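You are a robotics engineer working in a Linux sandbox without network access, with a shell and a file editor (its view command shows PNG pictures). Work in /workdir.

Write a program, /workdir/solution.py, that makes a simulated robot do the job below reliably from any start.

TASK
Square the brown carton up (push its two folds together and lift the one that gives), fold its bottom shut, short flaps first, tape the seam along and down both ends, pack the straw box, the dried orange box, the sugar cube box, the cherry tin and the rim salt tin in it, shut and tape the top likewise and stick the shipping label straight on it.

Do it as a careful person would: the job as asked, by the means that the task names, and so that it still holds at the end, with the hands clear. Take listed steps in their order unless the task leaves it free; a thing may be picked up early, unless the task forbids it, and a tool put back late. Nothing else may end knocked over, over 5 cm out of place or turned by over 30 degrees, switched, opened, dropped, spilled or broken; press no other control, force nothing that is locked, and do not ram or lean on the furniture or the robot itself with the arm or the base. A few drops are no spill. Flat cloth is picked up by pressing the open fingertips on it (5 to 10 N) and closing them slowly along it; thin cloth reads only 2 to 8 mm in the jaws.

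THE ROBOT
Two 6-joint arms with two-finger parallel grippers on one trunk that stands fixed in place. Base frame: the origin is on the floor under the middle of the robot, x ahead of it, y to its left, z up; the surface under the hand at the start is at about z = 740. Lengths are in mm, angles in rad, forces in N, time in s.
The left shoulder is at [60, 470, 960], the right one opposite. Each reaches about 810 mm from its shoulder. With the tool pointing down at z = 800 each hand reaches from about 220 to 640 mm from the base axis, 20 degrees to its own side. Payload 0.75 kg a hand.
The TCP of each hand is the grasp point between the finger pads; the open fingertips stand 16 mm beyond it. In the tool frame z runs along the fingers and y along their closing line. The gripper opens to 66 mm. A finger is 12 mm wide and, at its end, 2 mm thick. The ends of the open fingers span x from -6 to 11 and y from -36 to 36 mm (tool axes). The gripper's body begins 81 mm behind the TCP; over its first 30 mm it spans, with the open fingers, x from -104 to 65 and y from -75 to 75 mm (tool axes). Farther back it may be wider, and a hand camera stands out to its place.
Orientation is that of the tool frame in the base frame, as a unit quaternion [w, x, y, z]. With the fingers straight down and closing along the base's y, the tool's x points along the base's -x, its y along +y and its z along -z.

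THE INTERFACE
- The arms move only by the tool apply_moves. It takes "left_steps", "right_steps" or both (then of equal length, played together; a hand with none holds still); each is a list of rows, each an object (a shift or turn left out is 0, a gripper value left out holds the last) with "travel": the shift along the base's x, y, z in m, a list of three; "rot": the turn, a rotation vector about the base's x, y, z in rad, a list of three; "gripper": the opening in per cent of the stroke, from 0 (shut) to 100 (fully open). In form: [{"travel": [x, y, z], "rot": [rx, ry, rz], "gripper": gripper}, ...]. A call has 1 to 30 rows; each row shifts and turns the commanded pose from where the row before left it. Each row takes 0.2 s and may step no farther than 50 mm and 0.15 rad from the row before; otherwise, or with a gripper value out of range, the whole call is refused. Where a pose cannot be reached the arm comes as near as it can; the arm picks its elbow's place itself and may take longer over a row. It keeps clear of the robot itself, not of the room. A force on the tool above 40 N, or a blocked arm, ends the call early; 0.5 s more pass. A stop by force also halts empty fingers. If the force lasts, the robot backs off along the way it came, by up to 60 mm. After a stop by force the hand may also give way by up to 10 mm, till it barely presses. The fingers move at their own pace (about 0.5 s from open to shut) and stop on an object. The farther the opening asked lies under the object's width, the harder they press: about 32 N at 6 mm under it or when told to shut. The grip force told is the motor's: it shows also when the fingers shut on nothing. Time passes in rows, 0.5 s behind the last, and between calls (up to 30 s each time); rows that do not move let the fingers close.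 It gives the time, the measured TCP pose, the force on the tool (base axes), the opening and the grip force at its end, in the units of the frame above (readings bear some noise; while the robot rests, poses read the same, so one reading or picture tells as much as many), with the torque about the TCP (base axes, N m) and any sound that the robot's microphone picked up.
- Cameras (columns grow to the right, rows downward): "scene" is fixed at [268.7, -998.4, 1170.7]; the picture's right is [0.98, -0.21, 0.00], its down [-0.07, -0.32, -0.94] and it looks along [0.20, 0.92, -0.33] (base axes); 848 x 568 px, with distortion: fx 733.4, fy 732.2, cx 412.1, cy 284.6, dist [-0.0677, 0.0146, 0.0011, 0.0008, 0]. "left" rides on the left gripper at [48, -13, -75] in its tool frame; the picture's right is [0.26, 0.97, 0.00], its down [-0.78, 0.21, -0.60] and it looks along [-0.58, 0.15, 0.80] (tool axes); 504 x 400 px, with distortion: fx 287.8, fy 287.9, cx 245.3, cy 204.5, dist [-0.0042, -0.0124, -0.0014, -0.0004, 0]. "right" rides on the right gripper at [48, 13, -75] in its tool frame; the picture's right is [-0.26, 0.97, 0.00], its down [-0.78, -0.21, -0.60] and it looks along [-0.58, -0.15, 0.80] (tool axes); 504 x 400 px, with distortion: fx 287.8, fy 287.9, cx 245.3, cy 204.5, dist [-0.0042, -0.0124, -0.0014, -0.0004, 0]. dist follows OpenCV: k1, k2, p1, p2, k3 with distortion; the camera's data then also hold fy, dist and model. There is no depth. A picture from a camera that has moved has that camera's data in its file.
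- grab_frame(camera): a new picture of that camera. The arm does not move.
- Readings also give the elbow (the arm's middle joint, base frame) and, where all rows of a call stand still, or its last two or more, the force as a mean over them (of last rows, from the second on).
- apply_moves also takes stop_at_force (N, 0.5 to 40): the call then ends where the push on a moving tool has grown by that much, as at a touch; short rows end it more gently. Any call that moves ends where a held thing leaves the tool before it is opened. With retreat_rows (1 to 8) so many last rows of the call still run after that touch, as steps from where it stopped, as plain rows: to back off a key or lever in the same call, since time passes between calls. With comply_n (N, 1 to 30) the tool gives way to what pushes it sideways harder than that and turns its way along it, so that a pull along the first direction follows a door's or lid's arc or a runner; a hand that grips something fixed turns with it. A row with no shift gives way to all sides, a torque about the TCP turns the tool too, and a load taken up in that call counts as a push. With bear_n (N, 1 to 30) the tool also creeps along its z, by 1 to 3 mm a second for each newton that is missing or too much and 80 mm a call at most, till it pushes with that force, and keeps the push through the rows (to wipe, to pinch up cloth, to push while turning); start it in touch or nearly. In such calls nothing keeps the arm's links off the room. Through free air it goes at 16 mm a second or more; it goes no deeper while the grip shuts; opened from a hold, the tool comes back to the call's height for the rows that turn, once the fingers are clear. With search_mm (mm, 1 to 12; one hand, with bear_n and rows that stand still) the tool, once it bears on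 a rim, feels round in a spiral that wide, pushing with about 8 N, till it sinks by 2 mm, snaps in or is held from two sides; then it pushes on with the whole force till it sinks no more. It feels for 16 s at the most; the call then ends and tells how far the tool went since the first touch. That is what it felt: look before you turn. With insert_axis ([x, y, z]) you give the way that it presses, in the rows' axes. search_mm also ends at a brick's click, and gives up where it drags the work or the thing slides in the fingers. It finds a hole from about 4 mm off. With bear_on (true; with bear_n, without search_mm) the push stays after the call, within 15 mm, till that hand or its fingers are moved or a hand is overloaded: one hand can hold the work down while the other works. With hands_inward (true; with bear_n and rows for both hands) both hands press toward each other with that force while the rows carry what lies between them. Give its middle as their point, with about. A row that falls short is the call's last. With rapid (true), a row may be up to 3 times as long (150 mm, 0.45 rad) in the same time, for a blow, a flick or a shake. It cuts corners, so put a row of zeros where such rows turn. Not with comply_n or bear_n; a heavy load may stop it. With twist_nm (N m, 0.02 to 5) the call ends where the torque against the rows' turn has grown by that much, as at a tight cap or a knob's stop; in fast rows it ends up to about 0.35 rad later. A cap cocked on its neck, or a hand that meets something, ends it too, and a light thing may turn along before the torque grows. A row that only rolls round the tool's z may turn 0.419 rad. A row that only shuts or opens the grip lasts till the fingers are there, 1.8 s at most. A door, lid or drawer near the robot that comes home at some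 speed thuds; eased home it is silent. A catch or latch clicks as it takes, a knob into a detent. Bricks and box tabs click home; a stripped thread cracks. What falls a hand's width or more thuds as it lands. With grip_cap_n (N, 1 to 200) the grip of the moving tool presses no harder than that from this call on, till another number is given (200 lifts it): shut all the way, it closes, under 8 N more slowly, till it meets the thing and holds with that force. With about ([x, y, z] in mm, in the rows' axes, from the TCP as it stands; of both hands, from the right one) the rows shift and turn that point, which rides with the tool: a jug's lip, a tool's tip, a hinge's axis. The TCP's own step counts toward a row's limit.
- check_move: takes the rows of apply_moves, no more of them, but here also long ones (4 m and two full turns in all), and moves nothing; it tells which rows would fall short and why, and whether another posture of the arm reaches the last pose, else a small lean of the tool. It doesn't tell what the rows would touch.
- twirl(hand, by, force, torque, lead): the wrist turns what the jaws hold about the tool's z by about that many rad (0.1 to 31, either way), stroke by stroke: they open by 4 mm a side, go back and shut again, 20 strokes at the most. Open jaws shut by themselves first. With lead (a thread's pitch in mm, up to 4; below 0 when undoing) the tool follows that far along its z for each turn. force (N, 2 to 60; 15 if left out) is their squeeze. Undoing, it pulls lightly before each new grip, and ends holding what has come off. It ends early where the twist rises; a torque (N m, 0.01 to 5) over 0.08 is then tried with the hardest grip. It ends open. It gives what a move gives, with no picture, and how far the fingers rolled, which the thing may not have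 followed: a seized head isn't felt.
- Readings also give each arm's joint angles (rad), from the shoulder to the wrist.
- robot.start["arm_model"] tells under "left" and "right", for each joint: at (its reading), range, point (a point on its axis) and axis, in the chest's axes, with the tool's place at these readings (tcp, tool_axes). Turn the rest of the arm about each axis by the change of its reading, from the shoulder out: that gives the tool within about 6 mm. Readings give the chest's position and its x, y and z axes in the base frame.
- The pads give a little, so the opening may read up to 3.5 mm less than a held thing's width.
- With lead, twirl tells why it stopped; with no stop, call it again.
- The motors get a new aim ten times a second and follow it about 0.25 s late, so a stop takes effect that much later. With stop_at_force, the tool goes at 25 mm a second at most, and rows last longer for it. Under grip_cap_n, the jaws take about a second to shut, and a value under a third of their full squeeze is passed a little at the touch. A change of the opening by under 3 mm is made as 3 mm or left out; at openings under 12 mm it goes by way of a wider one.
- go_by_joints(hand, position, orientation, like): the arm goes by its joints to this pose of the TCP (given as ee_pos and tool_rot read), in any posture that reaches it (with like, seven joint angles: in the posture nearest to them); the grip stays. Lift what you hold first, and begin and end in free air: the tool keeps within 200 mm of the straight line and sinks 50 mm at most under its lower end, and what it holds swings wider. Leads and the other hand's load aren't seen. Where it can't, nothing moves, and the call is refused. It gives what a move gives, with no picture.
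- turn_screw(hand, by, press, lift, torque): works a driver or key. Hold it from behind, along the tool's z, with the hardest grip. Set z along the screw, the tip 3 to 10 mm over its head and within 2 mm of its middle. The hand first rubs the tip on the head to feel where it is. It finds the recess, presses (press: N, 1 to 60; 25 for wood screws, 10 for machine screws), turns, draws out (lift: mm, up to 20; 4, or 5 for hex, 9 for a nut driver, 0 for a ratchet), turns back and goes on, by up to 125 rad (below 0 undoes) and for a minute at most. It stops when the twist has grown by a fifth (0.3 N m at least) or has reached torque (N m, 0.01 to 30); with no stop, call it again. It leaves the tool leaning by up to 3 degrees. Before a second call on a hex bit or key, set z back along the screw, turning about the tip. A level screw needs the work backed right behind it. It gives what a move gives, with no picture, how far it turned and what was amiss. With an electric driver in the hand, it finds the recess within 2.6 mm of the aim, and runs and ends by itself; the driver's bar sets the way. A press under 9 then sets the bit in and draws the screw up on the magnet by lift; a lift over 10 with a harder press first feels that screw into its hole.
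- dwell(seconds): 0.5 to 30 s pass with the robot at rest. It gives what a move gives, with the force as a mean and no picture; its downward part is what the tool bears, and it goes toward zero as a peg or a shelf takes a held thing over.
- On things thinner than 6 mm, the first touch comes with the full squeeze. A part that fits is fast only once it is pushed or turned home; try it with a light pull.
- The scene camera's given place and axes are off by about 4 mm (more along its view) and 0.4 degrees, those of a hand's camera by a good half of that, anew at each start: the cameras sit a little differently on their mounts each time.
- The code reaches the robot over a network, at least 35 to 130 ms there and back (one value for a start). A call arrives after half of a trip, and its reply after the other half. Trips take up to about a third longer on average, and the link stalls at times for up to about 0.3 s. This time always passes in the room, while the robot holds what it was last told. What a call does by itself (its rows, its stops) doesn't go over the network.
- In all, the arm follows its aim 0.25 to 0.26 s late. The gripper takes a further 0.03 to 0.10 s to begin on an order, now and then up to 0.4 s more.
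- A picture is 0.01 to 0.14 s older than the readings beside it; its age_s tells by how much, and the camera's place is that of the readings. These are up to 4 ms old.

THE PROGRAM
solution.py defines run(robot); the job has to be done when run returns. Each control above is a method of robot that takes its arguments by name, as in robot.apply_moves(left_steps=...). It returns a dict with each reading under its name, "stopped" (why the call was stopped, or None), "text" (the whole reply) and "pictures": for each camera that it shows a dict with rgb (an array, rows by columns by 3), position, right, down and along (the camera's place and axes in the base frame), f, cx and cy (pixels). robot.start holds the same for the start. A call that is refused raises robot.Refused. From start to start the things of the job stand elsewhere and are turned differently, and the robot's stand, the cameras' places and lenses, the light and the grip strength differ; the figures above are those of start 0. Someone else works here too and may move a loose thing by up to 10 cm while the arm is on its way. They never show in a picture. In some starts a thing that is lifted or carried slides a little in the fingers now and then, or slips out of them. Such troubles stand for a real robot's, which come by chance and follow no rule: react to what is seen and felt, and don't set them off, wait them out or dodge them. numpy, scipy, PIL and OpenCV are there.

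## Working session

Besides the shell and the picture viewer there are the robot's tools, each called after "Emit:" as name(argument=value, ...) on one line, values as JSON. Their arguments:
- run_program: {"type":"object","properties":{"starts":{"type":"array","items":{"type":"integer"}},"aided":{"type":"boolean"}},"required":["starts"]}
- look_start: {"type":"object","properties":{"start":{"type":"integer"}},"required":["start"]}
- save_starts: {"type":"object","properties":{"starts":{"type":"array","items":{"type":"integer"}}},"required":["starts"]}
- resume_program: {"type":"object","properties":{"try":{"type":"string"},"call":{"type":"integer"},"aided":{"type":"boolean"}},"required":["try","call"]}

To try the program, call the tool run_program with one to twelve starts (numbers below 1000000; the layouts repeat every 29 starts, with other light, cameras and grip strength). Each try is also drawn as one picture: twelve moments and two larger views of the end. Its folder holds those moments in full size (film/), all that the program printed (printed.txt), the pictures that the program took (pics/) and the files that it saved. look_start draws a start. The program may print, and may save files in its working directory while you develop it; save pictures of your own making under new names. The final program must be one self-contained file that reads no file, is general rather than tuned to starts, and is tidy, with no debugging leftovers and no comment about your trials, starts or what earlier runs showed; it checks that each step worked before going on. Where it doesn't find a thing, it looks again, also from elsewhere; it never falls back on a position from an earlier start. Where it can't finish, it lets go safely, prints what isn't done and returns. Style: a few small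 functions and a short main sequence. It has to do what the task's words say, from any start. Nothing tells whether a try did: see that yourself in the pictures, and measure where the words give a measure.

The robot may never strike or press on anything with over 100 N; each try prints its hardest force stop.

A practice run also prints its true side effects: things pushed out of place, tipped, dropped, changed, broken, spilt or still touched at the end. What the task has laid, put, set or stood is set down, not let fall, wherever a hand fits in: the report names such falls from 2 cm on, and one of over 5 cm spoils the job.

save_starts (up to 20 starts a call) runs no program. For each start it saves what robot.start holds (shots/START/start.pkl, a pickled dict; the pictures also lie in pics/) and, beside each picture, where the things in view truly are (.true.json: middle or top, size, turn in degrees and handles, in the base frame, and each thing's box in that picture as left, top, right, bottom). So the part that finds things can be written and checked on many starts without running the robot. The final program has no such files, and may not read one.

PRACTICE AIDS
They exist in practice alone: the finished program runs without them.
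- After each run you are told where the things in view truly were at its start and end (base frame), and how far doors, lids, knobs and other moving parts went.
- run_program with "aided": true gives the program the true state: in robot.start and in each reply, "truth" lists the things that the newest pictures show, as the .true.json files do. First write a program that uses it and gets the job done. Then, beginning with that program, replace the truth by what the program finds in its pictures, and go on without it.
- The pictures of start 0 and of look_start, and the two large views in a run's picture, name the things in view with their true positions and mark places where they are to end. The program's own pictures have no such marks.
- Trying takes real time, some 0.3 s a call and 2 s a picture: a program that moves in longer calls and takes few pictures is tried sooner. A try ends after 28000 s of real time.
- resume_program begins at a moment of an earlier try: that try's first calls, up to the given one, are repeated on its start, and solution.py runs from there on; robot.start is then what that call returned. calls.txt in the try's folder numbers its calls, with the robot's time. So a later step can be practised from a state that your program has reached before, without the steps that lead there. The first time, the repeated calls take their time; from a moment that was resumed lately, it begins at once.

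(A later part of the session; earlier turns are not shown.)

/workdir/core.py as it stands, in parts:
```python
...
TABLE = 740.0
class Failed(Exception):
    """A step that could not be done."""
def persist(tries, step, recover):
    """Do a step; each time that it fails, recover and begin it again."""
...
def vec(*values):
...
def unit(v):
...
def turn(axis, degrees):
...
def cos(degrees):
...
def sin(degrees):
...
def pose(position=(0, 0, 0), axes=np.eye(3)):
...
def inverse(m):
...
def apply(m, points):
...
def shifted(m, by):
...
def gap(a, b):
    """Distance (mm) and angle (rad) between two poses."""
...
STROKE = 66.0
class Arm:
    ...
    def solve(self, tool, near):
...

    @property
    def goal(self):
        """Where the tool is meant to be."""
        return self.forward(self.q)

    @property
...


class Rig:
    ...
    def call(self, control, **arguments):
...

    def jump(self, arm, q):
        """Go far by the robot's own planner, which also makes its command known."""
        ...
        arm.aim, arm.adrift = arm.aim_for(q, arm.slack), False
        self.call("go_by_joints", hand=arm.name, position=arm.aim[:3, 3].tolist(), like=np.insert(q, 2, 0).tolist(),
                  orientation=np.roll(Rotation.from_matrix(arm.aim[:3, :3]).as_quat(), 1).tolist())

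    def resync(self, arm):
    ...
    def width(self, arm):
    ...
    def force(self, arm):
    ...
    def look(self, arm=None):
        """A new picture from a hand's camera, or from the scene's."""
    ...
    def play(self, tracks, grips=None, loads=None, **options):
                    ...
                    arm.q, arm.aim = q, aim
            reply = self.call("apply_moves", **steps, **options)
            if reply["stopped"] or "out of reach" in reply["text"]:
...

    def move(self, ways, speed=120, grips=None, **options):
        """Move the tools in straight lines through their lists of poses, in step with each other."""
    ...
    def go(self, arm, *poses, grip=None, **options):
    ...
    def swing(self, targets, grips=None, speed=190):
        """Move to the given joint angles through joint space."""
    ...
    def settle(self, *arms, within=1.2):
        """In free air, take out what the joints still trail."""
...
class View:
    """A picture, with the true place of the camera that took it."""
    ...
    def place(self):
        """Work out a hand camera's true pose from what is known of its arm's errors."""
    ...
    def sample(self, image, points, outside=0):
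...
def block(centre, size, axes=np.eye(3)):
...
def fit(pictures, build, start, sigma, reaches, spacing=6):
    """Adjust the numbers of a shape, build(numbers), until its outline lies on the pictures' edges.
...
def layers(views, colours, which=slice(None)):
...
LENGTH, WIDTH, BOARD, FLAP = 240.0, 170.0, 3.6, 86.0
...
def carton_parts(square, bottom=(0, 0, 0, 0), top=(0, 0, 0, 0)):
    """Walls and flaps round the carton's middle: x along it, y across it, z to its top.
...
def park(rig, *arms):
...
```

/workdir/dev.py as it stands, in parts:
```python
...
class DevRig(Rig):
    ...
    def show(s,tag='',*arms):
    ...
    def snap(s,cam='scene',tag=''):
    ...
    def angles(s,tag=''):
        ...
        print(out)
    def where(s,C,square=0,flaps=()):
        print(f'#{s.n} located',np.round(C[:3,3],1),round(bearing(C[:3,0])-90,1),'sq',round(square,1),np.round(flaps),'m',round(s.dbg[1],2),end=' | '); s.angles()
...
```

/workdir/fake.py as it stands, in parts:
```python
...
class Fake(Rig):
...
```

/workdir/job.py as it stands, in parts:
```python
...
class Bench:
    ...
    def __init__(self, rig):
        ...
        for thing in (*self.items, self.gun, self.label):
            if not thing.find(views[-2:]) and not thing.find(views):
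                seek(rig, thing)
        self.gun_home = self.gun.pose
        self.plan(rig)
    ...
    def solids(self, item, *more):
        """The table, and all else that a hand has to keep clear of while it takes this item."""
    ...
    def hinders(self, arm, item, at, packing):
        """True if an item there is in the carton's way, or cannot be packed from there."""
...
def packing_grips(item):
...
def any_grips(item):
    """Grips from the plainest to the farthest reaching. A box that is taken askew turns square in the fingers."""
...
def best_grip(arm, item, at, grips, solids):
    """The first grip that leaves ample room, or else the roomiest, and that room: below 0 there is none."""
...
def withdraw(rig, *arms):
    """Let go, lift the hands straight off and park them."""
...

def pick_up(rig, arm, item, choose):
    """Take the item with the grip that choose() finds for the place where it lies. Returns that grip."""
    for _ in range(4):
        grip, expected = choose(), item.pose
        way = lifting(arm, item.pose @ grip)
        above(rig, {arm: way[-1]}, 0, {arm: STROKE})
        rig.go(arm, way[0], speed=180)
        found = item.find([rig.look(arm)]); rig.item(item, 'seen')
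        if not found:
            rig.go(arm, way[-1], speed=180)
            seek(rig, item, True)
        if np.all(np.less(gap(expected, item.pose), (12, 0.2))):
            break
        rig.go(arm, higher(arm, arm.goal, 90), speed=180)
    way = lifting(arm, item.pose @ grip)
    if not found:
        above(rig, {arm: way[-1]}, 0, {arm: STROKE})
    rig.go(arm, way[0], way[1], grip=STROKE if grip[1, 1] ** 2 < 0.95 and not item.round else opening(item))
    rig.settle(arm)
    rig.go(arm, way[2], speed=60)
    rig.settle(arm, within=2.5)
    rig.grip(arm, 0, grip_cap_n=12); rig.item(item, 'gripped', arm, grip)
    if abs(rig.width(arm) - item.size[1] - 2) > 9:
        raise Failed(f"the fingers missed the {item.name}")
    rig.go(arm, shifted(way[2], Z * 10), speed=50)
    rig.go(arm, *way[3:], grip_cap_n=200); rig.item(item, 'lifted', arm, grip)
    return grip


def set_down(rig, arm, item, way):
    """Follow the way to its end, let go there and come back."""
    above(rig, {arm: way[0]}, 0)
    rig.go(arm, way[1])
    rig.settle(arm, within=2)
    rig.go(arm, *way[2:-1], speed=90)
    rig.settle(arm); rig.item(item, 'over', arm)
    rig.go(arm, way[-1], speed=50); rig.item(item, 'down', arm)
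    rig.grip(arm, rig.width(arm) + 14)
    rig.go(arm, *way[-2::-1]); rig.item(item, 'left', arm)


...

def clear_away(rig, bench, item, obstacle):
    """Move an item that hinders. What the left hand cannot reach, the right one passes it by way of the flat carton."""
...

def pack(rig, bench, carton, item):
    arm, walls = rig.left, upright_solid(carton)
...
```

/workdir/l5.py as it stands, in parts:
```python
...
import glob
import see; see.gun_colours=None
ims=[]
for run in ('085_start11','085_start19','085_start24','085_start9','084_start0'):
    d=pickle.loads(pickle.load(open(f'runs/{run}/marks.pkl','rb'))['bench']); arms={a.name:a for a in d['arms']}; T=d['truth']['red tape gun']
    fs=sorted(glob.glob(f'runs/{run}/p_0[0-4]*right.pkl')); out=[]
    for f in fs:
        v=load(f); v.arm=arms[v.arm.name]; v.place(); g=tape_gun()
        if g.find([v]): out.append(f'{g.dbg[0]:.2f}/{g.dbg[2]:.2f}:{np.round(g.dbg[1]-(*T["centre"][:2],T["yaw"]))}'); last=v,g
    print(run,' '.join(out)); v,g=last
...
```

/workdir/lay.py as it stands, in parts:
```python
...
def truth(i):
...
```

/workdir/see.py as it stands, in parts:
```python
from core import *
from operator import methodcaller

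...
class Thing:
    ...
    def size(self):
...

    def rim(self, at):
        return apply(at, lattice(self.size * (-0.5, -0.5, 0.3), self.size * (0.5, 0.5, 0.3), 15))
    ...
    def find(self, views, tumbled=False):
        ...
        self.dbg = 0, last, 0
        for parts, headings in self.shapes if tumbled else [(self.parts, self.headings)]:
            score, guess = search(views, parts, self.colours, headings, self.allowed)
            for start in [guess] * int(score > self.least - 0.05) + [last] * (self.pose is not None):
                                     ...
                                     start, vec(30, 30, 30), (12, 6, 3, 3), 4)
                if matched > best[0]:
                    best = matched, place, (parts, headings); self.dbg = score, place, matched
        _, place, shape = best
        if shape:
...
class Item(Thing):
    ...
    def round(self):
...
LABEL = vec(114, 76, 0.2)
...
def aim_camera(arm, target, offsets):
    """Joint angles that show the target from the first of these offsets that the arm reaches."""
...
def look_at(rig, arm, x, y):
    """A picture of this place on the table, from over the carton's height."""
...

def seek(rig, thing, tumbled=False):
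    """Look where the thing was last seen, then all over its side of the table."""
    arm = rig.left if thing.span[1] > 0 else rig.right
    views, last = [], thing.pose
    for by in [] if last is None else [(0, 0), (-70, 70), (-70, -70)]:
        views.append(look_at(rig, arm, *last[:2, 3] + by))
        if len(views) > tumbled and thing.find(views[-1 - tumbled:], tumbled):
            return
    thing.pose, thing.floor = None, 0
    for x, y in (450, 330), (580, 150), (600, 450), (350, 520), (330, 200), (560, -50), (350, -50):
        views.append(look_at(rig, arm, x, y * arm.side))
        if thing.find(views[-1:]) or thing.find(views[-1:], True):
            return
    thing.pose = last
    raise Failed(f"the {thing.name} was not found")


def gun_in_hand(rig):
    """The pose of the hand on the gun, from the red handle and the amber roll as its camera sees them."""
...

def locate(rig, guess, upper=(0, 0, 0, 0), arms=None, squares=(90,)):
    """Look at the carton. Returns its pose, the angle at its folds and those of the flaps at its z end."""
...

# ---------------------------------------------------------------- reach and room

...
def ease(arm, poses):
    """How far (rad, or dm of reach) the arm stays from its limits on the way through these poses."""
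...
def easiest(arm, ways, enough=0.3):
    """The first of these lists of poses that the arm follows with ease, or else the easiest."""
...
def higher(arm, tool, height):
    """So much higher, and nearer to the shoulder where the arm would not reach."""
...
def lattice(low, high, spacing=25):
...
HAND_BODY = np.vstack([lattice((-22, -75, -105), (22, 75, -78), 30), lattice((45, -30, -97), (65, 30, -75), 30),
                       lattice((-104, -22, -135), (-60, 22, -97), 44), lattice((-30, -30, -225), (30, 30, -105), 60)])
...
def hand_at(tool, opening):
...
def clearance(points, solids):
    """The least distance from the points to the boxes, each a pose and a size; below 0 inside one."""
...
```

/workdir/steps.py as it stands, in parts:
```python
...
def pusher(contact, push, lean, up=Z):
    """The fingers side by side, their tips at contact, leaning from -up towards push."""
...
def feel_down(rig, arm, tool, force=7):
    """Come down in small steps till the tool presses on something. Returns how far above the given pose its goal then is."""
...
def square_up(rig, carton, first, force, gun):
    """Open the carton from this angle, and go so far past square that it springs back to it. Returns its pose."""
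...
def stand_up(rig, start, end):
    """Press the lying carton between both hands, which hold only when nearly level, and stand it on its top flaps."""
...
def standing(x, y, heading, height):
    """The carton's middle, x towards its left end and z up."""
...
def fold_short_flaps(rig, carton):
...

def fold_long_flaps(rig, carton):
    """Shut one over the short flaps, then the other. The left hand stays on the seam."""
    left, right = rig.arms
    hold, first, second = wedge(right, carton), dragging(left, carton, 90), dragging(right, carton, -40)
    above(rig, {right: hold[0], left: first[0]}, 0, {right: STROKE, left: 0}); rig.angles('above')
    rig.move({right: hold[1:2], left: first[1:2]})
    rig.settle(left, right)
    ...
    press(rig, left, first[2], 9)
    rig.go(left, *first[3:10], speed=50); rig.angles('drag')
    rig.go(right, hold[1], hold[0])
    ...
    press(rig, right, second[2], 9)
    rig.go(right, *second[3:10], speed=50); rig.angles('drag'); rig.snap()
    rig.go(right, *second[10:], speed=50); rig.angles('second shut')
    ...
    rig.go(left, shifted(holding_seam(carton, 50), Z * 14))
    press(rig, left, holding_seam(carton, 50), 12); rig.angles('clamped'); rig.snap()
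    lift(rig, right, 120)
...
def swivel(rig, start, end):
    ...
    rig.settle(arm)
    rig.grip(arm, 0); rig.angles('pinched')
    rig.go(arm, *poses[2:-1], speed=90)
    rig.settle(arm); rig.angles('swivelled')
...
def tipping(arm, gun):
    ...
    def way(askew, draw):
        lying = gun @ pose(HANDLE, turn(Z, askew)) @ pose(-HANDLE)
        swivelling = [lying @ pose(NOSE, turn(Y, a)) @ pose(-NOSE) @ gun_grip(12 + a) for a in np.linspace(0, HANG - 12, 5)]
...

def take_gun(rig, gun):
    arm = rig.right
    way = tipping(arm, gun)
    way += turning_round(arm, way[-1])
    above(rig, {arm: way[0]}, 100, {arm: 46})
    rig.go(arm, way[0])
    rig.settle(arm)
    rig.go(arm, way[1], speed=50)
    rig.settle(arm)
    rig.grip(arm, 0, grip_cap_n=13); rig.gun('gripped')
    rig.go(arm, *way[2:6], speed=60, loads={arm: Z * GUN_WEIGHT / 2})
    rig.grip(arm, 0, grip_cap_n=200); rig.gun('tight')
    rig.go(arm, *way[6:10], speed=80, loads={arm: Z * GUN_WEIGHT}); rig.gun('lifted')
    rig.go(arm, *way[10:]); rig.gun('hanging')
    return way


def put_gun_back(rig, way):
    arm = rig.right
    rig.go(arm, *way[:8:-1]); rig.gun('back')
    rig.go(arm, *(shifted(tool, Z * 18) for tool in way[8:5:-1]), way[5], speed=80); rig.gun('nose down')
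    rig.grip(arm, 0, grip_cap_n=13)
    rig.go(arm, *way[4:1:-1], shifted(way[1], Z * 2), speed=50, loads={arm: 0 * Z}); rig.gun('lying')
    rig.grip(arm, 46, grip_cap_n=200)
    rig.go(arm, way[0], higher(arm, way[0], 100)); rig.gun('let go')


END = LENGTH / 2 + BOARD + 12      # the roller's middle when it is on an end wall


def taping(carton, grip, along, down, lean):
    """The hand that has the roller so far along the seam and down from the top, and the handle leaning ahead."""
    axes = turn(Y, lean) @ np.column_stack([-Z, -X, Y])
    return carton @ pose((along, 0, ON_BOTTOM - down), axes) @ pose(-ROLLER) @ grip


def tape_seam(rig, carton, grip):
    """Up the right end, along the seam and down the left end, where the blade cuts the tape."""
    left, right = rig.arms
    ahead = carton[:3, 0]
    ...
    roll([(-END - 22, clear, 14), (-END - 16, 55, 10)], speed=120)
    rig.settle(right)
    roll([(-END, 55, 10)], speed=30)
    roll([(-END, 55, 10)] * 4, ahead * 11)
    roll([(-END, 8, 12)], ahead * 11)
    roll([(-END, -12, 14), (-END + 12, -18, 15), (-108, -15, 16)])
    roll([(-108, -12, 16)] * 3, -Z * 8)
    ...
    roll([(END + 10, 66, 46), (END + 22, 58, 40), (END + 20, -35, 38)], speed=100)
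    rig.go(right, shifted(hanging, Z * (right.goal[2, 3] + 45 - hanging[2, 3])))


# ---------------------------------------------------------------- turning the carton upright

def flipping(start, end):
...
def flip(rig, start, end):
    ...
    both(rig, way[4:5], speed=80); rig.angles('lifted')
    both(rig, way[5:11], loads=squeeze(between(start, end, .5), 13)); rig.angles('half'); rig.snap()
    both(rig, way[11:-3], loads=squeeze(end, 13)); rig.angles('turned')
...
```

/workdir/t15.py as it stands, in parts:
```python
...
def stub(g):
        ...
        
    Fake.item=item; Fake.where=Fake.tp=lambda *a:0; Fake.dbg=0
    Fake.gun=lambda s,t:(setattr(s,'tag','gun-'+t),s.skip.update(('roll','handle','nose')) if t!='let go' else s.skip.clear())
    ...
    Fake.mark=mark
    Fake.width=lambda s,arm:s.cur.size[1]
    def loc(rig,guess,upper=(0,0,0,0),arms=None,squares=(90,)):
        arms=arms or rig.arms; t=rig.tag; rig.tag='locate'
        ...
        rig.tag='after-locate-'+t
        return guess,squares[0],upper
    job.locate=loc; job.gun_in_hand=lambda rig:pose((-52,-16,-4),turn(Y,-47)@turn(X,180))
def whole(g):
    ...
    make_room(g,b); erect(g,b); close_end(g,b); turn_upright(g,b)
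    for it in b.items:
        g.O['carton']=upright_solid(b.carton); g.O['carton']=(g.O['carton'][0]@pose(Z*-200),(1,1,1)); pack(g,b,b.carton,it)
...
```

```bash
cd /workdir && for f in core see steps job; do cp $f.py ${f}_090.py; done && python3 - <<'E'
import re
def sub(s,a,b,n=1):
    assert a in s,a
    return s.replace(a,b) if n==0 else s.replace(a,b,n)
# ---------------- core
s=open('core.py').read()
s=sub(s,'''    def jump(self, arm, q):''','''    def drive(self, arms, control, **arguments):
        """A call that moves these arms, and has to run to its end."""
        try:
            reply = self.call(control, **arguments)
            trouble = reply["stopped"] or "out of reach" in reply["text"] and "out of reach"
        except self.robot.Refused as refusal:
            trouble = refusal
        if trouble:
            for arm in arms:
                self.resync(arm)
            raise Failed(f"a move was cut short ({trouble})")

    def jump(self, arm, q):''')
s=sub(s,'''        self.call("go_by_joints", hand=arm.name, position=arm.aim[:3, 3].tolist(), like=np.insert(q, 2, 0).tolist(),
                  orientation=''','''        self.drive([arm], "go_by_joints", hand=arm.name, position=arm.aim[:3, 3].tolist(), like=np.insert(q, 2, 0).tolist(),
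                   orientation=''')
a=s.index('            reply = self.call("apply_moves"'); b=s.index('    def move(self')
s=s[:a]+'            self.drive(tracks, "apply_moves", **steps, **options)\n\n'+s[b:]
open('core.py','w').write(s)
# ---------------- see
s=open('see.py').read()
s=sub(s,'''        for parts, headings in self.shapes if tumbled else [(self.parts, self.headings)]:
''','''        for i, (parts, headings) in enumerate(self.shapes if tumbled else self.shapes[:1]):
''')
s=sub(s,'''                if matched > best[0]:
                    best = matched, place, (parts, headings); self.dbg = score, place, matched
''','''                if matched - 0.2 * (i > 0) > best[0]:
                    best = matched - 0.2 * (i > 0), place, (parts, headings); self.dbg = score, place, matched
''')
s=sub(s,'''    def rim(self, at):''','''    @property
    def tumbled(self):
        return self.parts is not self.shapes[0][0]

    def rim(self, at):''')
a=s.index('def seek('); b=s.index('def gun_in_hand')
s=s[:a]+'''def seek(rig, thing, tumbled=False):
    """Look straight at the thing, from where it was last seen or else from where it shows on its side of the table."""
    arm, last = rig.left if thing.span[1] > 0 else rig.right, thing.pose
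    for spot in None, (450, 330), (580, 150), (600, 450), (350, 520), (330, 200), (560, -50), (350, -50):
        if spot:
            thing.pose, thing.floor, tumbled = None, 0, True
            thing.find([look_at(rig, arm, spot[0], spot[1] * arm.side)], True)
        views = []
        for by in [] if thing.pose is None else [(0, 0), (-45, 30), (-45, -30)]:
            views.append(look_at(rig, arm, *thing.pose[:2, 3] + by))
            expected = thing.pose
            if thing.find(views[-2:], tumbled) and gap(expected, thing.pose)[0] < 40:
                return
    thing.pose = last
    raise Failed(f"the {thing.name} was not found")


'''+s[b:]
a=s.index('def locate('); b=s.index('# ---------------------------------------------------------------- reach and room')
s=s[:a]+'''def label_at(rig, expected, pivot, droop):
    """The label's pose, from the left camera, if it were not bent down at the pivot by about this angle."""
    def placed(x):
        return expected @ pose(pivot + (*x[:2], 0), turn(Z, x[2]))

    for offset in (20, 130, 270), (60, 190, 220):
        rig.swing({rig.left: aim_camera(rig.left, expected[:3, 3], [offset + vec(-0.6, 1, 0) * more for more in (0, 40, 80)])},
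                  {rig.left: STROKE})
        x, matched = fit(layers([rig.look(rig.left)], paper),
                         lambda x: apply(placed(x) @ pose(axes=turn(Y, x[3])), [block(-pivot, LABEL)]),
                         vec(0, 0, 0, droop), vec(5, 5, 6, 1 + droop / 6), (30, 15, 7, 3, 3), 4)
        rig.dbg = x, matched; print('label', x, matched)
        if matched > 0.35:
            return placed(x) @ pose(-pivot)
    raise Failed("the shipping label is not where it should be")


OPEN, SHORT_SHUT, SHUT = (0, 0, 0, 0), (0, 78, 0, 78), (90, 90, 90, 90)


def locate(rig, guess, uppers=(OPEN,), arms=None, squares=(90,)):
    """Look at the carton. Returns its pose, the angle at its folds and the likeliest angles of the flaps at its z end."""
    lying, arms, views = guess[2, 1] > 0.5, arms or rig.arms, []
    lower = [90 * (guess[2, 3] < TABLE + 70 and not lying)] * 4

    def placed(x):
        height = TABLE + BOARD + WIDTH / 2 * sin(x[3]) if lying else guess[2, 3]
        return pose((*guess[:2, 3] + x[:2], height), turn(Z, x[2]) @ guess[:3, :3])

    def fitted(*start):
        return fit(layers(views, View.cardboard), lambda x: apply(placed(x), carton_parts(x[3], lower, x[4:])),
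                   vec(*start), vec(30, 30, 10, 10, 4, 4, 4, 4), (30, 15, 7, 3, 3), 9)

    for back, aside, lookers in (60, 230, arms), (130, 120, arms[-1:]), (-20, 290, arms):
        offsets = [vec(-back - more, aside + more, 330) for more in (0, 50, 100)]
        rig.swing({arm: aim_camera(arm, guess[:3, 3], offsets * vec(1, arm.side, 1)) for arm in lookers},
                  {arm: STROKE for arm in lookers})
        views += [rig.look(arm) for arm in lookers]
        if len(views) > 1:
            x, matched = fitted(0, 0, 0, squares[0], *uppers[0])
            if matched < 0.62:
                x, matched = max((fitted(dx, dy, 0, square, *uppers[0]) for square in squares
                                  for dx in (-60, 0, 60) for dy in (-60, 0, 60)), key=itemgetter(1))
            others = [fitted(*x[:4], *upper) for upper in uppers[1:]]
            print('  locate', round(matched, 2), [round(o[1], 2) for o in others])
            x, matched = max([(x, matched)] + [other for other in others if other[1] > matched + 0.04], key=itemgetter(1))
            rig.dbg = x, matched
            if matched > 0.5:
                return placed(x), x[3], x[4:]
    raise Failed("the carton was not found where it should be")


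def shows_inside(rig, carton, item):
    """True if the item's colour shows inside the open carton, from over its slot or from over either half."""
    for along in item.slot[0], -60, 60:
        target = apply(carton, (along, 0, 0))
        back = unit((rig.left.shoulder - target) * (1, 1, 0))
        rig.swing({rig.left: aim_camera(rig.left, target, [back * by + Z * 330 for by in range(40, 200, 30)])}, {rig.left: STROKE})
        view = rig.look(rig.left)
        share = (view.sample(item.colours(view)[0], apply(carton, lattice((-115, -80, -20), (115, 80, -20), 3))) > 0.7).mean()
        print('  inside', item.name, round(share, 3))
        if share > 0.015:
            return True
    return False


'''+s[b:]
s=sub(s,"from operator import methodcaller","from operator import itemgetter, methodcaller")
open('see.py','w').write(s)
# ---------------- steps
s=open('steps.py').read()
s=sub(s,'''def fold_long_flaps(rig, carton):
    """Shut one over the short flaps, then the other. The left hand stays on the seam."""''','''def fold_long_flaps(rig, carton, flaps):
    """Shut one over the short flaps, then the other. The left hand stays on the seam."""''')
s=sub(s,'''    above(rig, {right: hold[0], left: first[0]}, 0, {right: STROKE, left: 0}); rig.angles('above')
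''','''    if max(flaps[::2]) > 25:
        hold = [hold[0], *[shifted(hold[1], Z * 70)] * 2]
    above(rig, {right: hold[0], left: first[0]}, 0, {right: STROKE, left: 0}); rig.angles('above')
''')
s=sub(s,"; rig.angles('drag'); rig.snap()","; rig.angles('drag')")
s=sub(s,"; rig.angles('clamped'); rig.snap()","; rig.angles('clamped'); rig.show('',left)")
s=sub(s,"; rig.angles('half'); rig.snap()","; rig.angles('half')")
s=sub(s,'''    rig.grip(arm, 0); rig.angles('pinched')
''','''    rig.grip(arm, 0); rig.angles(f'pinched {rig.width(arm)}')
''')
a=s.index('def take_gun'); b=s.index('END = LENGTH')
s=s[:a]+'''def take_gun(rig, gun):
    """Lift the gun off the table. Returns the pose in which the hand then has it."""
    arm = rig.right
    seek(rig, gun); rig.item(gun, 'seen')
    way = tipping(arm, gun.pose)
    above(rig, {arm: way[0]}, 100, {arm: 46})
    rig.go(arm, way[0])
    rig.settle(arm)
    rig.go(arm, way[1], speed=50)
    rig.settle(arm)
    rig.grip(arm, 0, grip_cap_n=13); rig.gun('gripped')
    if not has_gun(rig):
        raise Failed("the fingers missed the tape gun's handle")
    rig.go(arm, *way[2:6], speed=60, loads={arm: Z * GUN_WEIGHT / 2})
    rig.grip(arm, 0, grip_cap_n=200); rig.gun('tight')
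    rig.go(arm, *way[6:], speed=80, loads={arm: Z * GUN_WEIGHT}); rig.gun('lifted')
    return way[-1]


def has_gun(rig):
    return 15 < rig.width(rig.right) < 32


def put_gun_back(rig, place):
    """Take the gun high up from wherever the hand has it, and lay it down there."""
    arm = rig.right
    way = tipping(arm, place)
    high = turning_round(arm, way[-1])
    rig.go(arm, shifted(arm.goal, Z * max(0, high[-1][2, 3] - arm.goal[2, 3])), loads={arm: Z * GUN_WEIGHT})
    rig.swing({arm: arm.solve(high[-1], arm.q)}, speed=120)
    rig.go(arm, *high[::-1], way[-1]); rig.gun('back')
    rig.go(arm, *(shifted(tool, Z * 18) for tool in way[8:5:-1]), way[5], speed=80); rig.gun('nose down')
    rig.grip(arm, 0, grip_cap_n=13)
    rig.go(arm, *way[4:1:-1], shifted(way[1], Z * 2), speed=50, loads={arm: 0 * Z}); rig.gun('lying')
    rig.grip(arm, 46, grip_cap_n=200)
    rig.go(arm, way[0], higher(arm, way[0], 100)); rig.gun('let go')


'''+s[b:]
s=sub(s,"lying = gun @ pose(HANDLE, turn(Z, askew)) @ pose(-HANDLE)","lying = gun @ pose(HANDLE + Z * 29, turn(Z, askew)) @ pose(-HANDLE)")
s=sub(s,'''    rig.settle(right)
    roll([(-END, 55, 10)], speed=30)
    roll([(-END, 55, 10)] * 4, ahead * 11)
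    roll([(-END, 8, 12)], ahead * 11)
''','''    for force in 11, 15, 19:
        rig.settle(right)
        rig.heard = ""
        roll([(-END, 55, 10)], speed=30)
        roll([(-END, 55, 10)] * 4, ahead * force)
        roll([(-END, 8, 12)], ahead * force)
        if "rip" in rig.heard:
            break
        roll([(-END - 16, 8, 12), (-END - 16, 55, 10)])
    else:
        raise Failed("the tape did not catch")
''')
s=sub(s,'''    rig.go(right, shifted(hanging, Z * (right.goal[2, 3] + 45 - hanging[2, 3])))
''','''    rig.go(right, shifted(hanging, Z * (right.goal[2, 3] + 45 - hanging[2, 3])))
    print('rips', rig.heard.count('rip'), 'snap' in rig.heard)
    if rig.heard.count("rip") < 6:
        raise Failed("too little tape ran off the roll")
''')
s+='''

# ---------------------------------------------------------------- the label

PINCH = vec(15 - LABEL[0] / 2, -15, 0)      # where the fingertips hold the label, from its middle
LOOSE, DROOP = LABEL[0] / 2 - PINCH[0], 36


def label_grip(askew):
    return pose(PINCH, turn(Y, 20) @ turn(Z, askew) @ np.column_stack([Y, Z, X])) @ pose((-3.7, 0, -16))


def label_spot(carton):
    """Where the label belongs: on one flap, along the seam."""
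    return carton @ pose((12, 42, ON_BOTTOM), turn(Z, 180))


def peeling(arm, label, grip):
    """The poses by which the hand comes to the label's free edge, and lifts it off the feeder."""
    tool = label @ pose(Z * 75) @ grip
    return [higher(arm, tool @ pose(-Z * 45), 130), tool @ pose(-Z * 45), tool, shifted(tool, Z * 80), higher(arm, tool, 170)]


def laying(spot, grip):
    """The poses that swing the hanging label down about its far edge, and draw the hand away."""
    arc = [spot @ pose((LOOSE * (1 - cos(a)), 0, LOOSE * sin(a))) @ grip for a in np.linspace(48, 6, 7)]
    return [shifted(arc[0], Z * 30), *arc, arc[-1] @ pose(-Z * 45), shifted(arc[-1] @ pose(-Z * 45), Z * 130)]


def dabbing(spot, along, height=0):
    """The left fingertips on the label."""
    return pusher(apply(spot, (along, 0, 6 + height)), turn(Z, -25) @ spot[:3, 0], 38)


def peel_label(rig, label, grip):
    arm = rig.right
    way = peeling(arm, label.pose, grip)
    above(rig, {arm: way[0]}, 0, {arm: 24})
    rig.go(arm, way[1])
    rig.settle(arm)
    rig.go(arm, way[2], speed=40)
    rig.settle(arm)
    rig.grip(arm, 0); rig.lab('pinched')
    rig.go(arm, *way[3:], speed=60); rig.lab('peeled')


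def lay_label(rig, spot, grip):
    """Lay the label down, hold it with the left hand while the right one comes free, and press it on all along."""
    left, right = rig.arms
    way = laying(spot, grip)
    above(rig, {left: dabbing(spot, 32)}, 130, {left: 44})
    rig.go(right, way[1])
    rig.settle(right)
    rig.go(right, *way[2:-2], speed=40); rig.lab('laid')
    rig.go(left, dabbing(spot, 32, 25))
    rig.settle(left, within=2)
    height = feel_down(rig, left, dabbing(spot, 32)); rig.lab(f'held {height}')
    rig.grip(right, 10); rig.lab('opened')
    rig.go(right, way[-2], speed=30); rig.lab('drawn')
    rig.go(right, way[-1])
    park(rig, right)
    for opening, alongs in (44, (10, -12, -30, -46)), (6, (-46, -22, 0, 22, 46)):
        for along in alongs:
            rig.go(left, shifted(left.goal, Z * 14), dabbing(spot, along, height + 14), speed=70, grip=opening)
            rig.go(left, dabbing(spot, along, height), speed=40)
        rig.lab('dabbed')
    lift(rig, left, 120)
'''
open('steps.py','w').write(s)
# ---------------- job
s=open('job.py').read()
s=sub(s,'''            if not thing.find(views[-2:]) and not thing.find(views):
                seek(rig, thing)
''','''            if not thing.find(views[-2:]):
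                thing.find(views)
            seek(rig, thing); rig.item(thing, 'seen')
''')
a=s.index('def pick_up'); b=s.index('def clear_away')
s=s[:a]+'''def pick_up(rig, arm, item, choose):
    """Take the item with the grip that choose() finds for the place where it lies. Returns that grip."""
    for _ in range(4):
        grip, expected = choose(), item.pose
        way = lifting(arm, item.pose @ grip)
        above(rig, {arm: way[-1]}, 0, {arm: STROKE})
        rig.go(arm, easiest(arm, [[way[0] @ pose(X * by)] for by in (30, 15, 0)], 0.05)[0], speed=180)
        found = item.find([rig.look(arm)], item.tumbled); rig.item(item, 'seen')
        if found and np.all(np.less(gap(expected, item.pose), (12, 0.2))):
            break
        rig.go(arm, way[-1], speed=180)
        seek(rig, item, not found)
        if np.all(np.less(gap(expected, item.pose), (6, 0.1))):
            above(rig, {arm: way[-1]}, 0, {arm: STROKE})
            break
    else:
        raise Failed(f"the {item.name} is not seen clearly")
    way = lifting(arm, item.pose @ grip)
    rig.go(arm, way[0], way[1], grip=STROKE if grip[1, 1] ** 2 < 0.95 and not item.round else opening(item))
    rig.settle(arm)
    rig.go(arm, way[2], speed=60)
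    rig.settle(arm, within=2.5)
    rig.grip(arm, 0, grip_cap_n=12); rig.item(item, 'gripped', arm, grip)
    if not holds(rig, arm, item):
        raise Failed(f"the fingers missed the {item.name}")
    rig.go(arm, shifted(way[2], Z * 10), speed=50)
    rig.go(arm, *way[3:], grip_cap_n=200); rig.item(item, 'lifted', arm, grip)
    return grip


def holds(rig, arm, item):
    return abs(rig.width(arm) - item.size[1] - 2) < 9


def set_down(rig, arm, item, way):
    """Follow the way to its end, or till the item meets the ground a little sooner, let go there and come back."""
    above(rig, {arm: way[0]}, 0)
    rig.go(arm, way[1])
    rig.settle(arm, within=2)
    rig.go(arm, *way[2:-1], speed=90)
    rig.settle(arm); rig.item(item, 'over', arm)
    with suppress(Failed):
        rig.go(arm, way[-1], speed=50); rig.item(item, 'down', arm)
    rig.grip(arm, rig.width(arm) + 14)
    rig.go(arm, *way[-2::-1]); rig.item(item, 'left', arm)


def carry(rig, arm, item, choose, way_for):
    """Pick the item up and set it down by the way that suits its grip. If that fails, it goes back where it was."""
    grip = pick_up(rig, arm, item, choose)
    try:
        set_down(rig, arm, item, way_for(grip))
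    except Failed:
        if holds(rig, arm, item):
            rig.go(arm, higher(arm, arm.goal, max(0, 990 - arm.goal[2, 3])))
            set_down(rig, arm, item, lowering(arm, item.pose @ grip))
        raise


def lowering(arm, tool):
    way = lifting(arm, shifted(tool, Z))
    return [way[-1], *way[:3]]


def move_item(rig, bench, arm, item, obstacle, spot):
    def choose():
        room, grip = best_grip(arm, item, item.pose, any_grips(item), bench.solids(item, obstacle))
        if room < 0.02:
            raise Failed(f"the {item.name} is out of reach")
        return grip

    def way_for(grip):
        targets.append(spot(grip))
        return lowering(arm, targets[0] @ grip)

    targets = []
    carry(rig, arm, item, choose, way_for)
    item.pose, item.floor = targets[0], targets[0][2, 3] - TABLE
    seek(rig, item)


def recover_item(rig, item):
    withdraw(rig, *rig.arms)
    seek(rig, item, True); rig.item(item, 'seen'); print(item.size)


'''+s[b:]
a=s.index('def pack('); 
s=s[:a]+'''def pack(rig, bench, item):
    arm, walls = rig.left, upright_solid(bench.carton)

    def choose():
        for _ in range(3):
            room, grip = best_grip(arm, item, item.pose, packing_grips(item), bench.solids(item, walls))
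            if room > 0.03:
                return grip
            clear_away(rig, bench, item, walls)
        raise Failed(f"the {item.name} cannot be taken from where it lies")

    carry(rig, arm, item, choose, lambda grip: stowing(arm, bench.carton, item))


# ---------------------------------------------------------------- the job

def retry(rig, step, tries=3):
    return persist(tries, step, lambda: withdraw(rig, *rig.arms))


def make_room(rig, bench):
    def clear(item):
        if bench.hinders(rig.left, item, item.pose, bench.packing):
            clear_away(rig, bench, item, (bench.flat, (274, 410, 20)))

    for item in bench.items:
        persist(4, lambda attempt: clear(item), lambda: recover_item(rig, item))
    park(rig, *rig.arms); rig.mark('cleared')


def erect(rig, bench):
    def find(*squares):
        bench.carton, square, _ = locate(rig, bench.carton, squares=squares); rig.where(bench.carton, square)
        return square

    def square(attempt):
        first = find(2, 30, 60, 92)
        if first < 80:
            bench.carton = square_up(rig, bench.carton, first if first > 12 else 2, min(16 + 2 * attempt, 22), bench.gun)
            if find(92, 60, 30, 2) < 80:
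                raise Failed("the carton did not stay square")

    def stand(attempt):
        if attempt:
            find(92)
        goal = standing(*bench.short, ON_FLAPS)
        stand_up(rig, bench.carton, goal)
        bench.carton = locate(rig, goal)[0]; rig.where(bench.carton)

    bench.carton = bench.flat @ pose(Y * (LENGTH + WIDTH) / 2) @ lying(2)
    retry(rig, square, 6); rig.mark('square')
    retry(rig, stand); rig.mark('stood')


def bring(rig, bench, place, uppers):
    """Find the standing carton and slide it to this place. Returns the angles of its upper flaps."""
    goal = standing(*place, bench.carton[2, 3] - TABLE)
    for _ in range(4):
        bench.carton, square, flaps = locate(rig, bench.carton, uppers); rig.where(bench.carton, square, flaps)
        if np.all(np.less(gap(bench.carton, goal), (15, 0.1))) or max(flaps[::2]) > 25:
            return flaps
        swivel(rig, bench.carton, goal)
        bench.carton = goal
    raise Failed("the carton could not be slid into place")


def tape(rig, bench):
    """Tape the seam that the left hand holds shut. The gun goes back to its place whatever comes of it."""
    right = rig.right
    lifted = persist(3, lambda attempt: take_gun(rig, bench.gun), lambda: withdraw(rig, right))
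    if gap(bench.gun.pose, bench.gun_home)[0] < 45:
        bench.gun.pose = bench.gun_home
    try:
        rig.go(right, *turning_round(right, lifted)); rig.gun('hanging')
        grip = gun_in_hand(rig); print('in hand', rig.dbg); rig.mark('gun')
        tape_seam(rig, bench.carton, grip)
    finally:
        if has_gun(rig):
            put_gun_back(rig, bench.gun.pose)


def close_end(rig, bench):
    half_folded = [(0, 0, 0, 78), (0, 78, 0, 0)]
    sprung = [(50, 80, 50, 80), (0, 80, 50, 80), (50, 80, 0, 80)]

    def short_flaps(attempt):
        bring(rig, bench, bench.short, [OPEN, *(half_folded + [SHORT_SHUT]) * (attempt > 0)])
        fold_short_flaps(rig, bench.carton); rig.mark('short')
        if min(bring(rig, bench, bench.taping, [SHORT_SHUT, *half_folded, OPEN])[1::2]) < 50:
            raise Failed("a short flap did not stay folded")

    def seam(attempt):
        flaps = bring(rig, bench, bench.taping, [*sprung, SHORT_SHUT, SHUT]) if attempt else SHORT_SHUT
        fold_long_flaps(rig, bench.carton, flaps); rig.mark('long')
        check_shut([rig.right])
        tape(rig, bench)
        lift(rig, rig.left, 100)
        check_shut(rig.arms)

    def check_shut(arms):
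        bench.carton, square, flaps = locate(rig, bench.carton, [SHUT, *sprung], arms); rig.where(bench.carton, square, flaps)
        if min(flaps) < 70:
            raise Failed("a long flap did not stay shut")

    retry(rig, short_flaps); rig.mark('swivelled')
    retry(rig, seam); rig.mark('taped')


def turn_upright(rig, bench):
    def turn_over(attempt):
        if attempt:
            bench.carton = locate(rig, bench.carton, [SHUT])[0]
        goal = standing(*bench.packing, ON_BOTTOM)
        flip(rig, bench.carton, goal); rig.mark('flipped')
        bench.carton = locate(rig, goal)[0]

    retry(rig, turn_over)
    retry(rig, lambda attempt: bring(rig, bench, bench.packing, [OPEN]))
    park(rig, rig.right); rig.mark('upright')


def fill(rig, bench):
    def stow(item, attempt):
        if attempt and shows_inside(rig, bench.carton, item):
            return
        if attempt:
            seek(rig, item, True); rig.item(item, 'seen'); print(item.size)
        pack(rig, bench, item)
        if not shows_inside(rig, bench.carton, item):
            raise Failed(f"the {item.name} is not in the carton")

    for item in bench.items:
        retry(rig, lambda attempt: stow(item, attempt), 5)
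        bench.packed.append(item)
    rig.mark('filled')


def stick_label(rig, bench):
    left, right = rig.arms
    spot = label_spot(bench.carton)
    closed = bench.carton, (LENGTH + 2 * BOARD, WIDTH + 2 * BOARD, 2 * ON_BOTTOM)

    def merit(grip):
        taking, leaving = peeling(right, bench.label.pose, grip), laying(spot, grip)
        return min(0.25, ease(right, taking), ease(right, leaving), clearance(hand_at(leaving[-3], 0)[:len(HAND_BODY)], [closed]) / 30,
                   min(clearance(hand_at(tool, 24), bench.gun.solids()) for tool in taking) / 60)

    def take(attempt):
        seek(rig, bench.label); rig.item(bench.label, 'seen')
        grip = max(map(label_grip, (45, 60, 10, 75, -10)), key=merit)
        peel_label(rig, bench.label, grip)
        above(rig, {right: laying(spot, grip)[0]}, 0); rig.lab('hover')
        return inverse(label_at(rig, right.tool @ inverse(grip), PINCH, DROOP)) @ right.tool

    park(rig, left)
    lay_label(rig, spot, retry(rig, take))
    shift, askew = gap(label_at(rig, spot, 0 * Z, 0), spot); print('label off by', shift, np.degrees(askew))
    if askew > 0.14:
        raise Failed("the shipping label lies askew")
'''
open('job.py','w').write(s)
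s=open('dev.py').read()
s=sub(s,"    def where(s","    def lab(s,tag):\n        t=s.truth['shipping label']; print(f'#{s.n} label {tag}',t['centre'],t['yaw'],'tilt',t['tilt'],t['foot_top_z'],{k:v for k,v in t.items() if k not in('name','centre','size','yaw','tilt','foot_top_z','box')} if tag=='dabbed' else '','' if 'shipping label' in s.seen else 'STALE','e',np.round(s.right.tool[:3,3]-s.right.goal[:3,3]),'F',np.round(s.force(s.right)),np.round(s.force(s.left)))\n    def where(s")
open('dev.py','w').write(s)
s=open('t15.py').read()
s=sub(s,"Fake.where=Fake.tp=lambda *a:0","Fake.where=Fake.tp=lambda *a:0; Fake.lab=lambda s,t:setattr(s,'tag','lab-'+t); Fake.heard=property(lambda s:'rip'*9,lambda s,v:0)")
s=sub(s,"Fake.width=lambda s,arm:s.cur.size[1]","Fake.width=lambda s,arm:22 if s.cur.name=='tape gun' else s.cur.size[1]")
s=sub(s,"def loc(rig,guess,upper=(0,0,0,0),","def loc(rig,guess,upper=[(0,0,0,0)],")
s=sub(s,"return guess,squares[0],upper","return guess,squares[0],upper[0]")
s=sub(s,"    job.locate=loc;","""    import see
    def lat(rig,e,p,d):
        rig.swing({rig.left: aim_camera(rig.left, e[:3, 3], [(20,130,270) + vec(-0.6, 1, 0) * more for more in (0, 40, 80)])}); return e
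    def ins(rig,carton,item):
        target = apply(carton, (item.slot[0], 0, 0)); back = unit((rig.left.shoulder - target) * (1, 1, 0))
        rig.swing({rig.left: aim_camera(rig.left, target, [back * by + Z * 330 for by in range(40, 200, 30)])}); return True
    job.label_at=lat; job.shows_inside=ins; job.persist=lambda n,step,rec:step(0)
    job.locate=loc;""")
a=s.index("    for it in b.items:"); b=s.index("def one")
s=s[:a]+"    fill(g,b); close_end(g,b); g.O['box']=(b.carton,(247,177,105)); g.skip.add('label'); stick_label(g,b)\n"+s[b:]
open('t15.py','w').write(s)
E
OMP_NUM_THREADS=1 OPENBLAS_NUM_THREADS=1 python3 t15.py 2>&1 | cut -c1-200
```

```text
multiprocessing.pool.RemoteTraceback: 
"""
Traceback (most recent call last):
  File "/workdir/t15.py", line 37, in one
    with contextlib.redirect_stdout(io.StringIO()): return check(whole,[i],6,True)
                                                           ~~~~~^^^^^^^^^^^^^^^^^^
  File "/workdir/fake.py", line 74, in check
    try: fn(g)
         ~~^^^
  File "/workdir/t15.py", line 33, in whole
    make_room(g,b); erect(g,b); close_end(g,b); turn_upright(g,b)
                                ~~~~~~~~~^^^^^
  File "/workdir/job.py", line 306, in close_end
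    retry(rig, short_flaps); rig.mark('swivelled')
    ~~~~~^^^^^^^^^^^^^^^^^^
  File "/workdir/job.py", line 219, in retry
    return persist(tries, step, lambda: withdraw(rig, *rig.arms))
  File "/workdir/t15.py", line 29, in <lambda>
    job.label_at=lat; job.shows_inside=ins; job.persist=lambda n,step,rec:step(0)
                                                                          ~~~~^^^
  File "/workdir/job.py", line 290, in short_flaps
    if min(bring(rig, bench, bench.taping, [SHORT_SHUT, *half_folded, OPEN])[1::2]) < 50:
           ~~~~~^^^^^^^^^^^^^^^^^^^^^^^^^^^^^^^^^^^^^^^^^^^^^^^^^^^^^^^^^^^^
  File "/workdir/job.py", line 263, in bring
    swivel(rig, bench.carton, goal)
    ~~~~~~^^^^^^^^^^^^^^^^^^^^^^^^^
  File "/workdir/steps.py", line 313, in swivel
    rig.grip(arm, 0); rig.angles(f'pinched {rig.width(arm)}')
                                            ~~~~~~~~~^^^^^
  File "/workdir/t15.py", line 16, in <lambda>
    Fake.width=lambda s,arm:22 if s.cur.name=='tape gun' else s.cur.size[1]
                                  ^^^^^
AttributeError: 'Fake' object has no attribute 'cur'
"""

The above exception was the direct cause of the following exception:

Traceback (most recent call last):
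  File "/workdir/t15.py", line 40, in <module>
    for b in mp.Pool(2).map(one,[int(a) for a in sys.argv[1:]] or range(29),1):
             ~~~~~~~~~~~~~~^^^^^^^^^^^^^^^^^^^^^^^^^^^^^^^^^^^^^^^^^^^^^^^^^^^
AttributeError: 'Fake' object has no attribute 'cur'
```

```bash
cd /workdir && sed -i "s/Fake.width=lambda s,arm:22 if s.cur.name=='tape gun' else/Fake.width=lambda s,arm:22 if not hasattr(s,'cur') or s.cur.name=='tape gun' else/" t15.py && sed -i 's/clearance(hand_at(leaving\[-3\], 0)\[:len(HAND_BODY)\], \[closed\])/clearance(apply(leaving[-3], HAND_BODY), [closed])/' job.py && time OMP_NUM_THREADS=1 OPENBLAS_NUM_THREADS=1 python3 t15.py 2>&1 | tail -40 | cut -c1-200
```

```text
   FAIL@lab-hover:the left arm c 0 1 2 3 4 6 7 8 9 10 11 12 (+15)
   r-platform/flip@above 5:0 24:0 
   l-range/lay_label@lab-dabbed 5:5 
   arms/lay_label@lab-held -11.3 5:-3 24:-3 
   r-platform/lay_label@lab-opened 5:-21 24:-21 
   r-box/lay_label@lab-held -11.3 5:-2 24:-2 
   arms/feel_down@lab-laid 5:1 24:1 
   l-box/feel_down@lab-laid 5:-11 24:-11 
   l-box/lay_label@lab-drawn 5:-11 24:-11 
   l-jointstep/pick_up@dri-gripped 6:2 
   r-handle/reach_folds@after-locate-after-cleared 6:6 21:-10 
   r-handle/flip@above 7:4 
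   l-leaflet/pick_up@rim-seen 10:0 
   l-leaflet/pick_up@sug-gripped 11:-2 
   r-roll/reach_folds@after-locate-after-cleared 11:-19 
   r-roll/push_folds@after-locate-after-cleared 11:-15 
   r-platform/peel_label@shi-seen 12:-19 16:-20 23:-5 
   r-platform/take@lab-peeled 16:-5 
   r-leaflet/pick_up@sug-seen 19:-2 
   r-handle/push_folds@after-locate-after-cleared 21:-8 
   l-leaflet/pick_up@sug-seen 22:4 27:2 
   r-blue star pane/peel_label@shi-seen 22:-1 
   r-pink star pane/peel_label@shi-seen 22:-18 
   r-mirror pane/peel_label@shi-seen 22:5 
   FAIL@lab-dabbed:the left arm c 24 
   r-roll/flip@down 24:-13 
   l-range/lay_label@lab-hover 24:5 
   l-reach/pick_up@che-left 26:5 
   l-range/pick_up@rim-seen 26:5 
real	1m5.794s
user	2m7.669s
sys	0m0.167s
```

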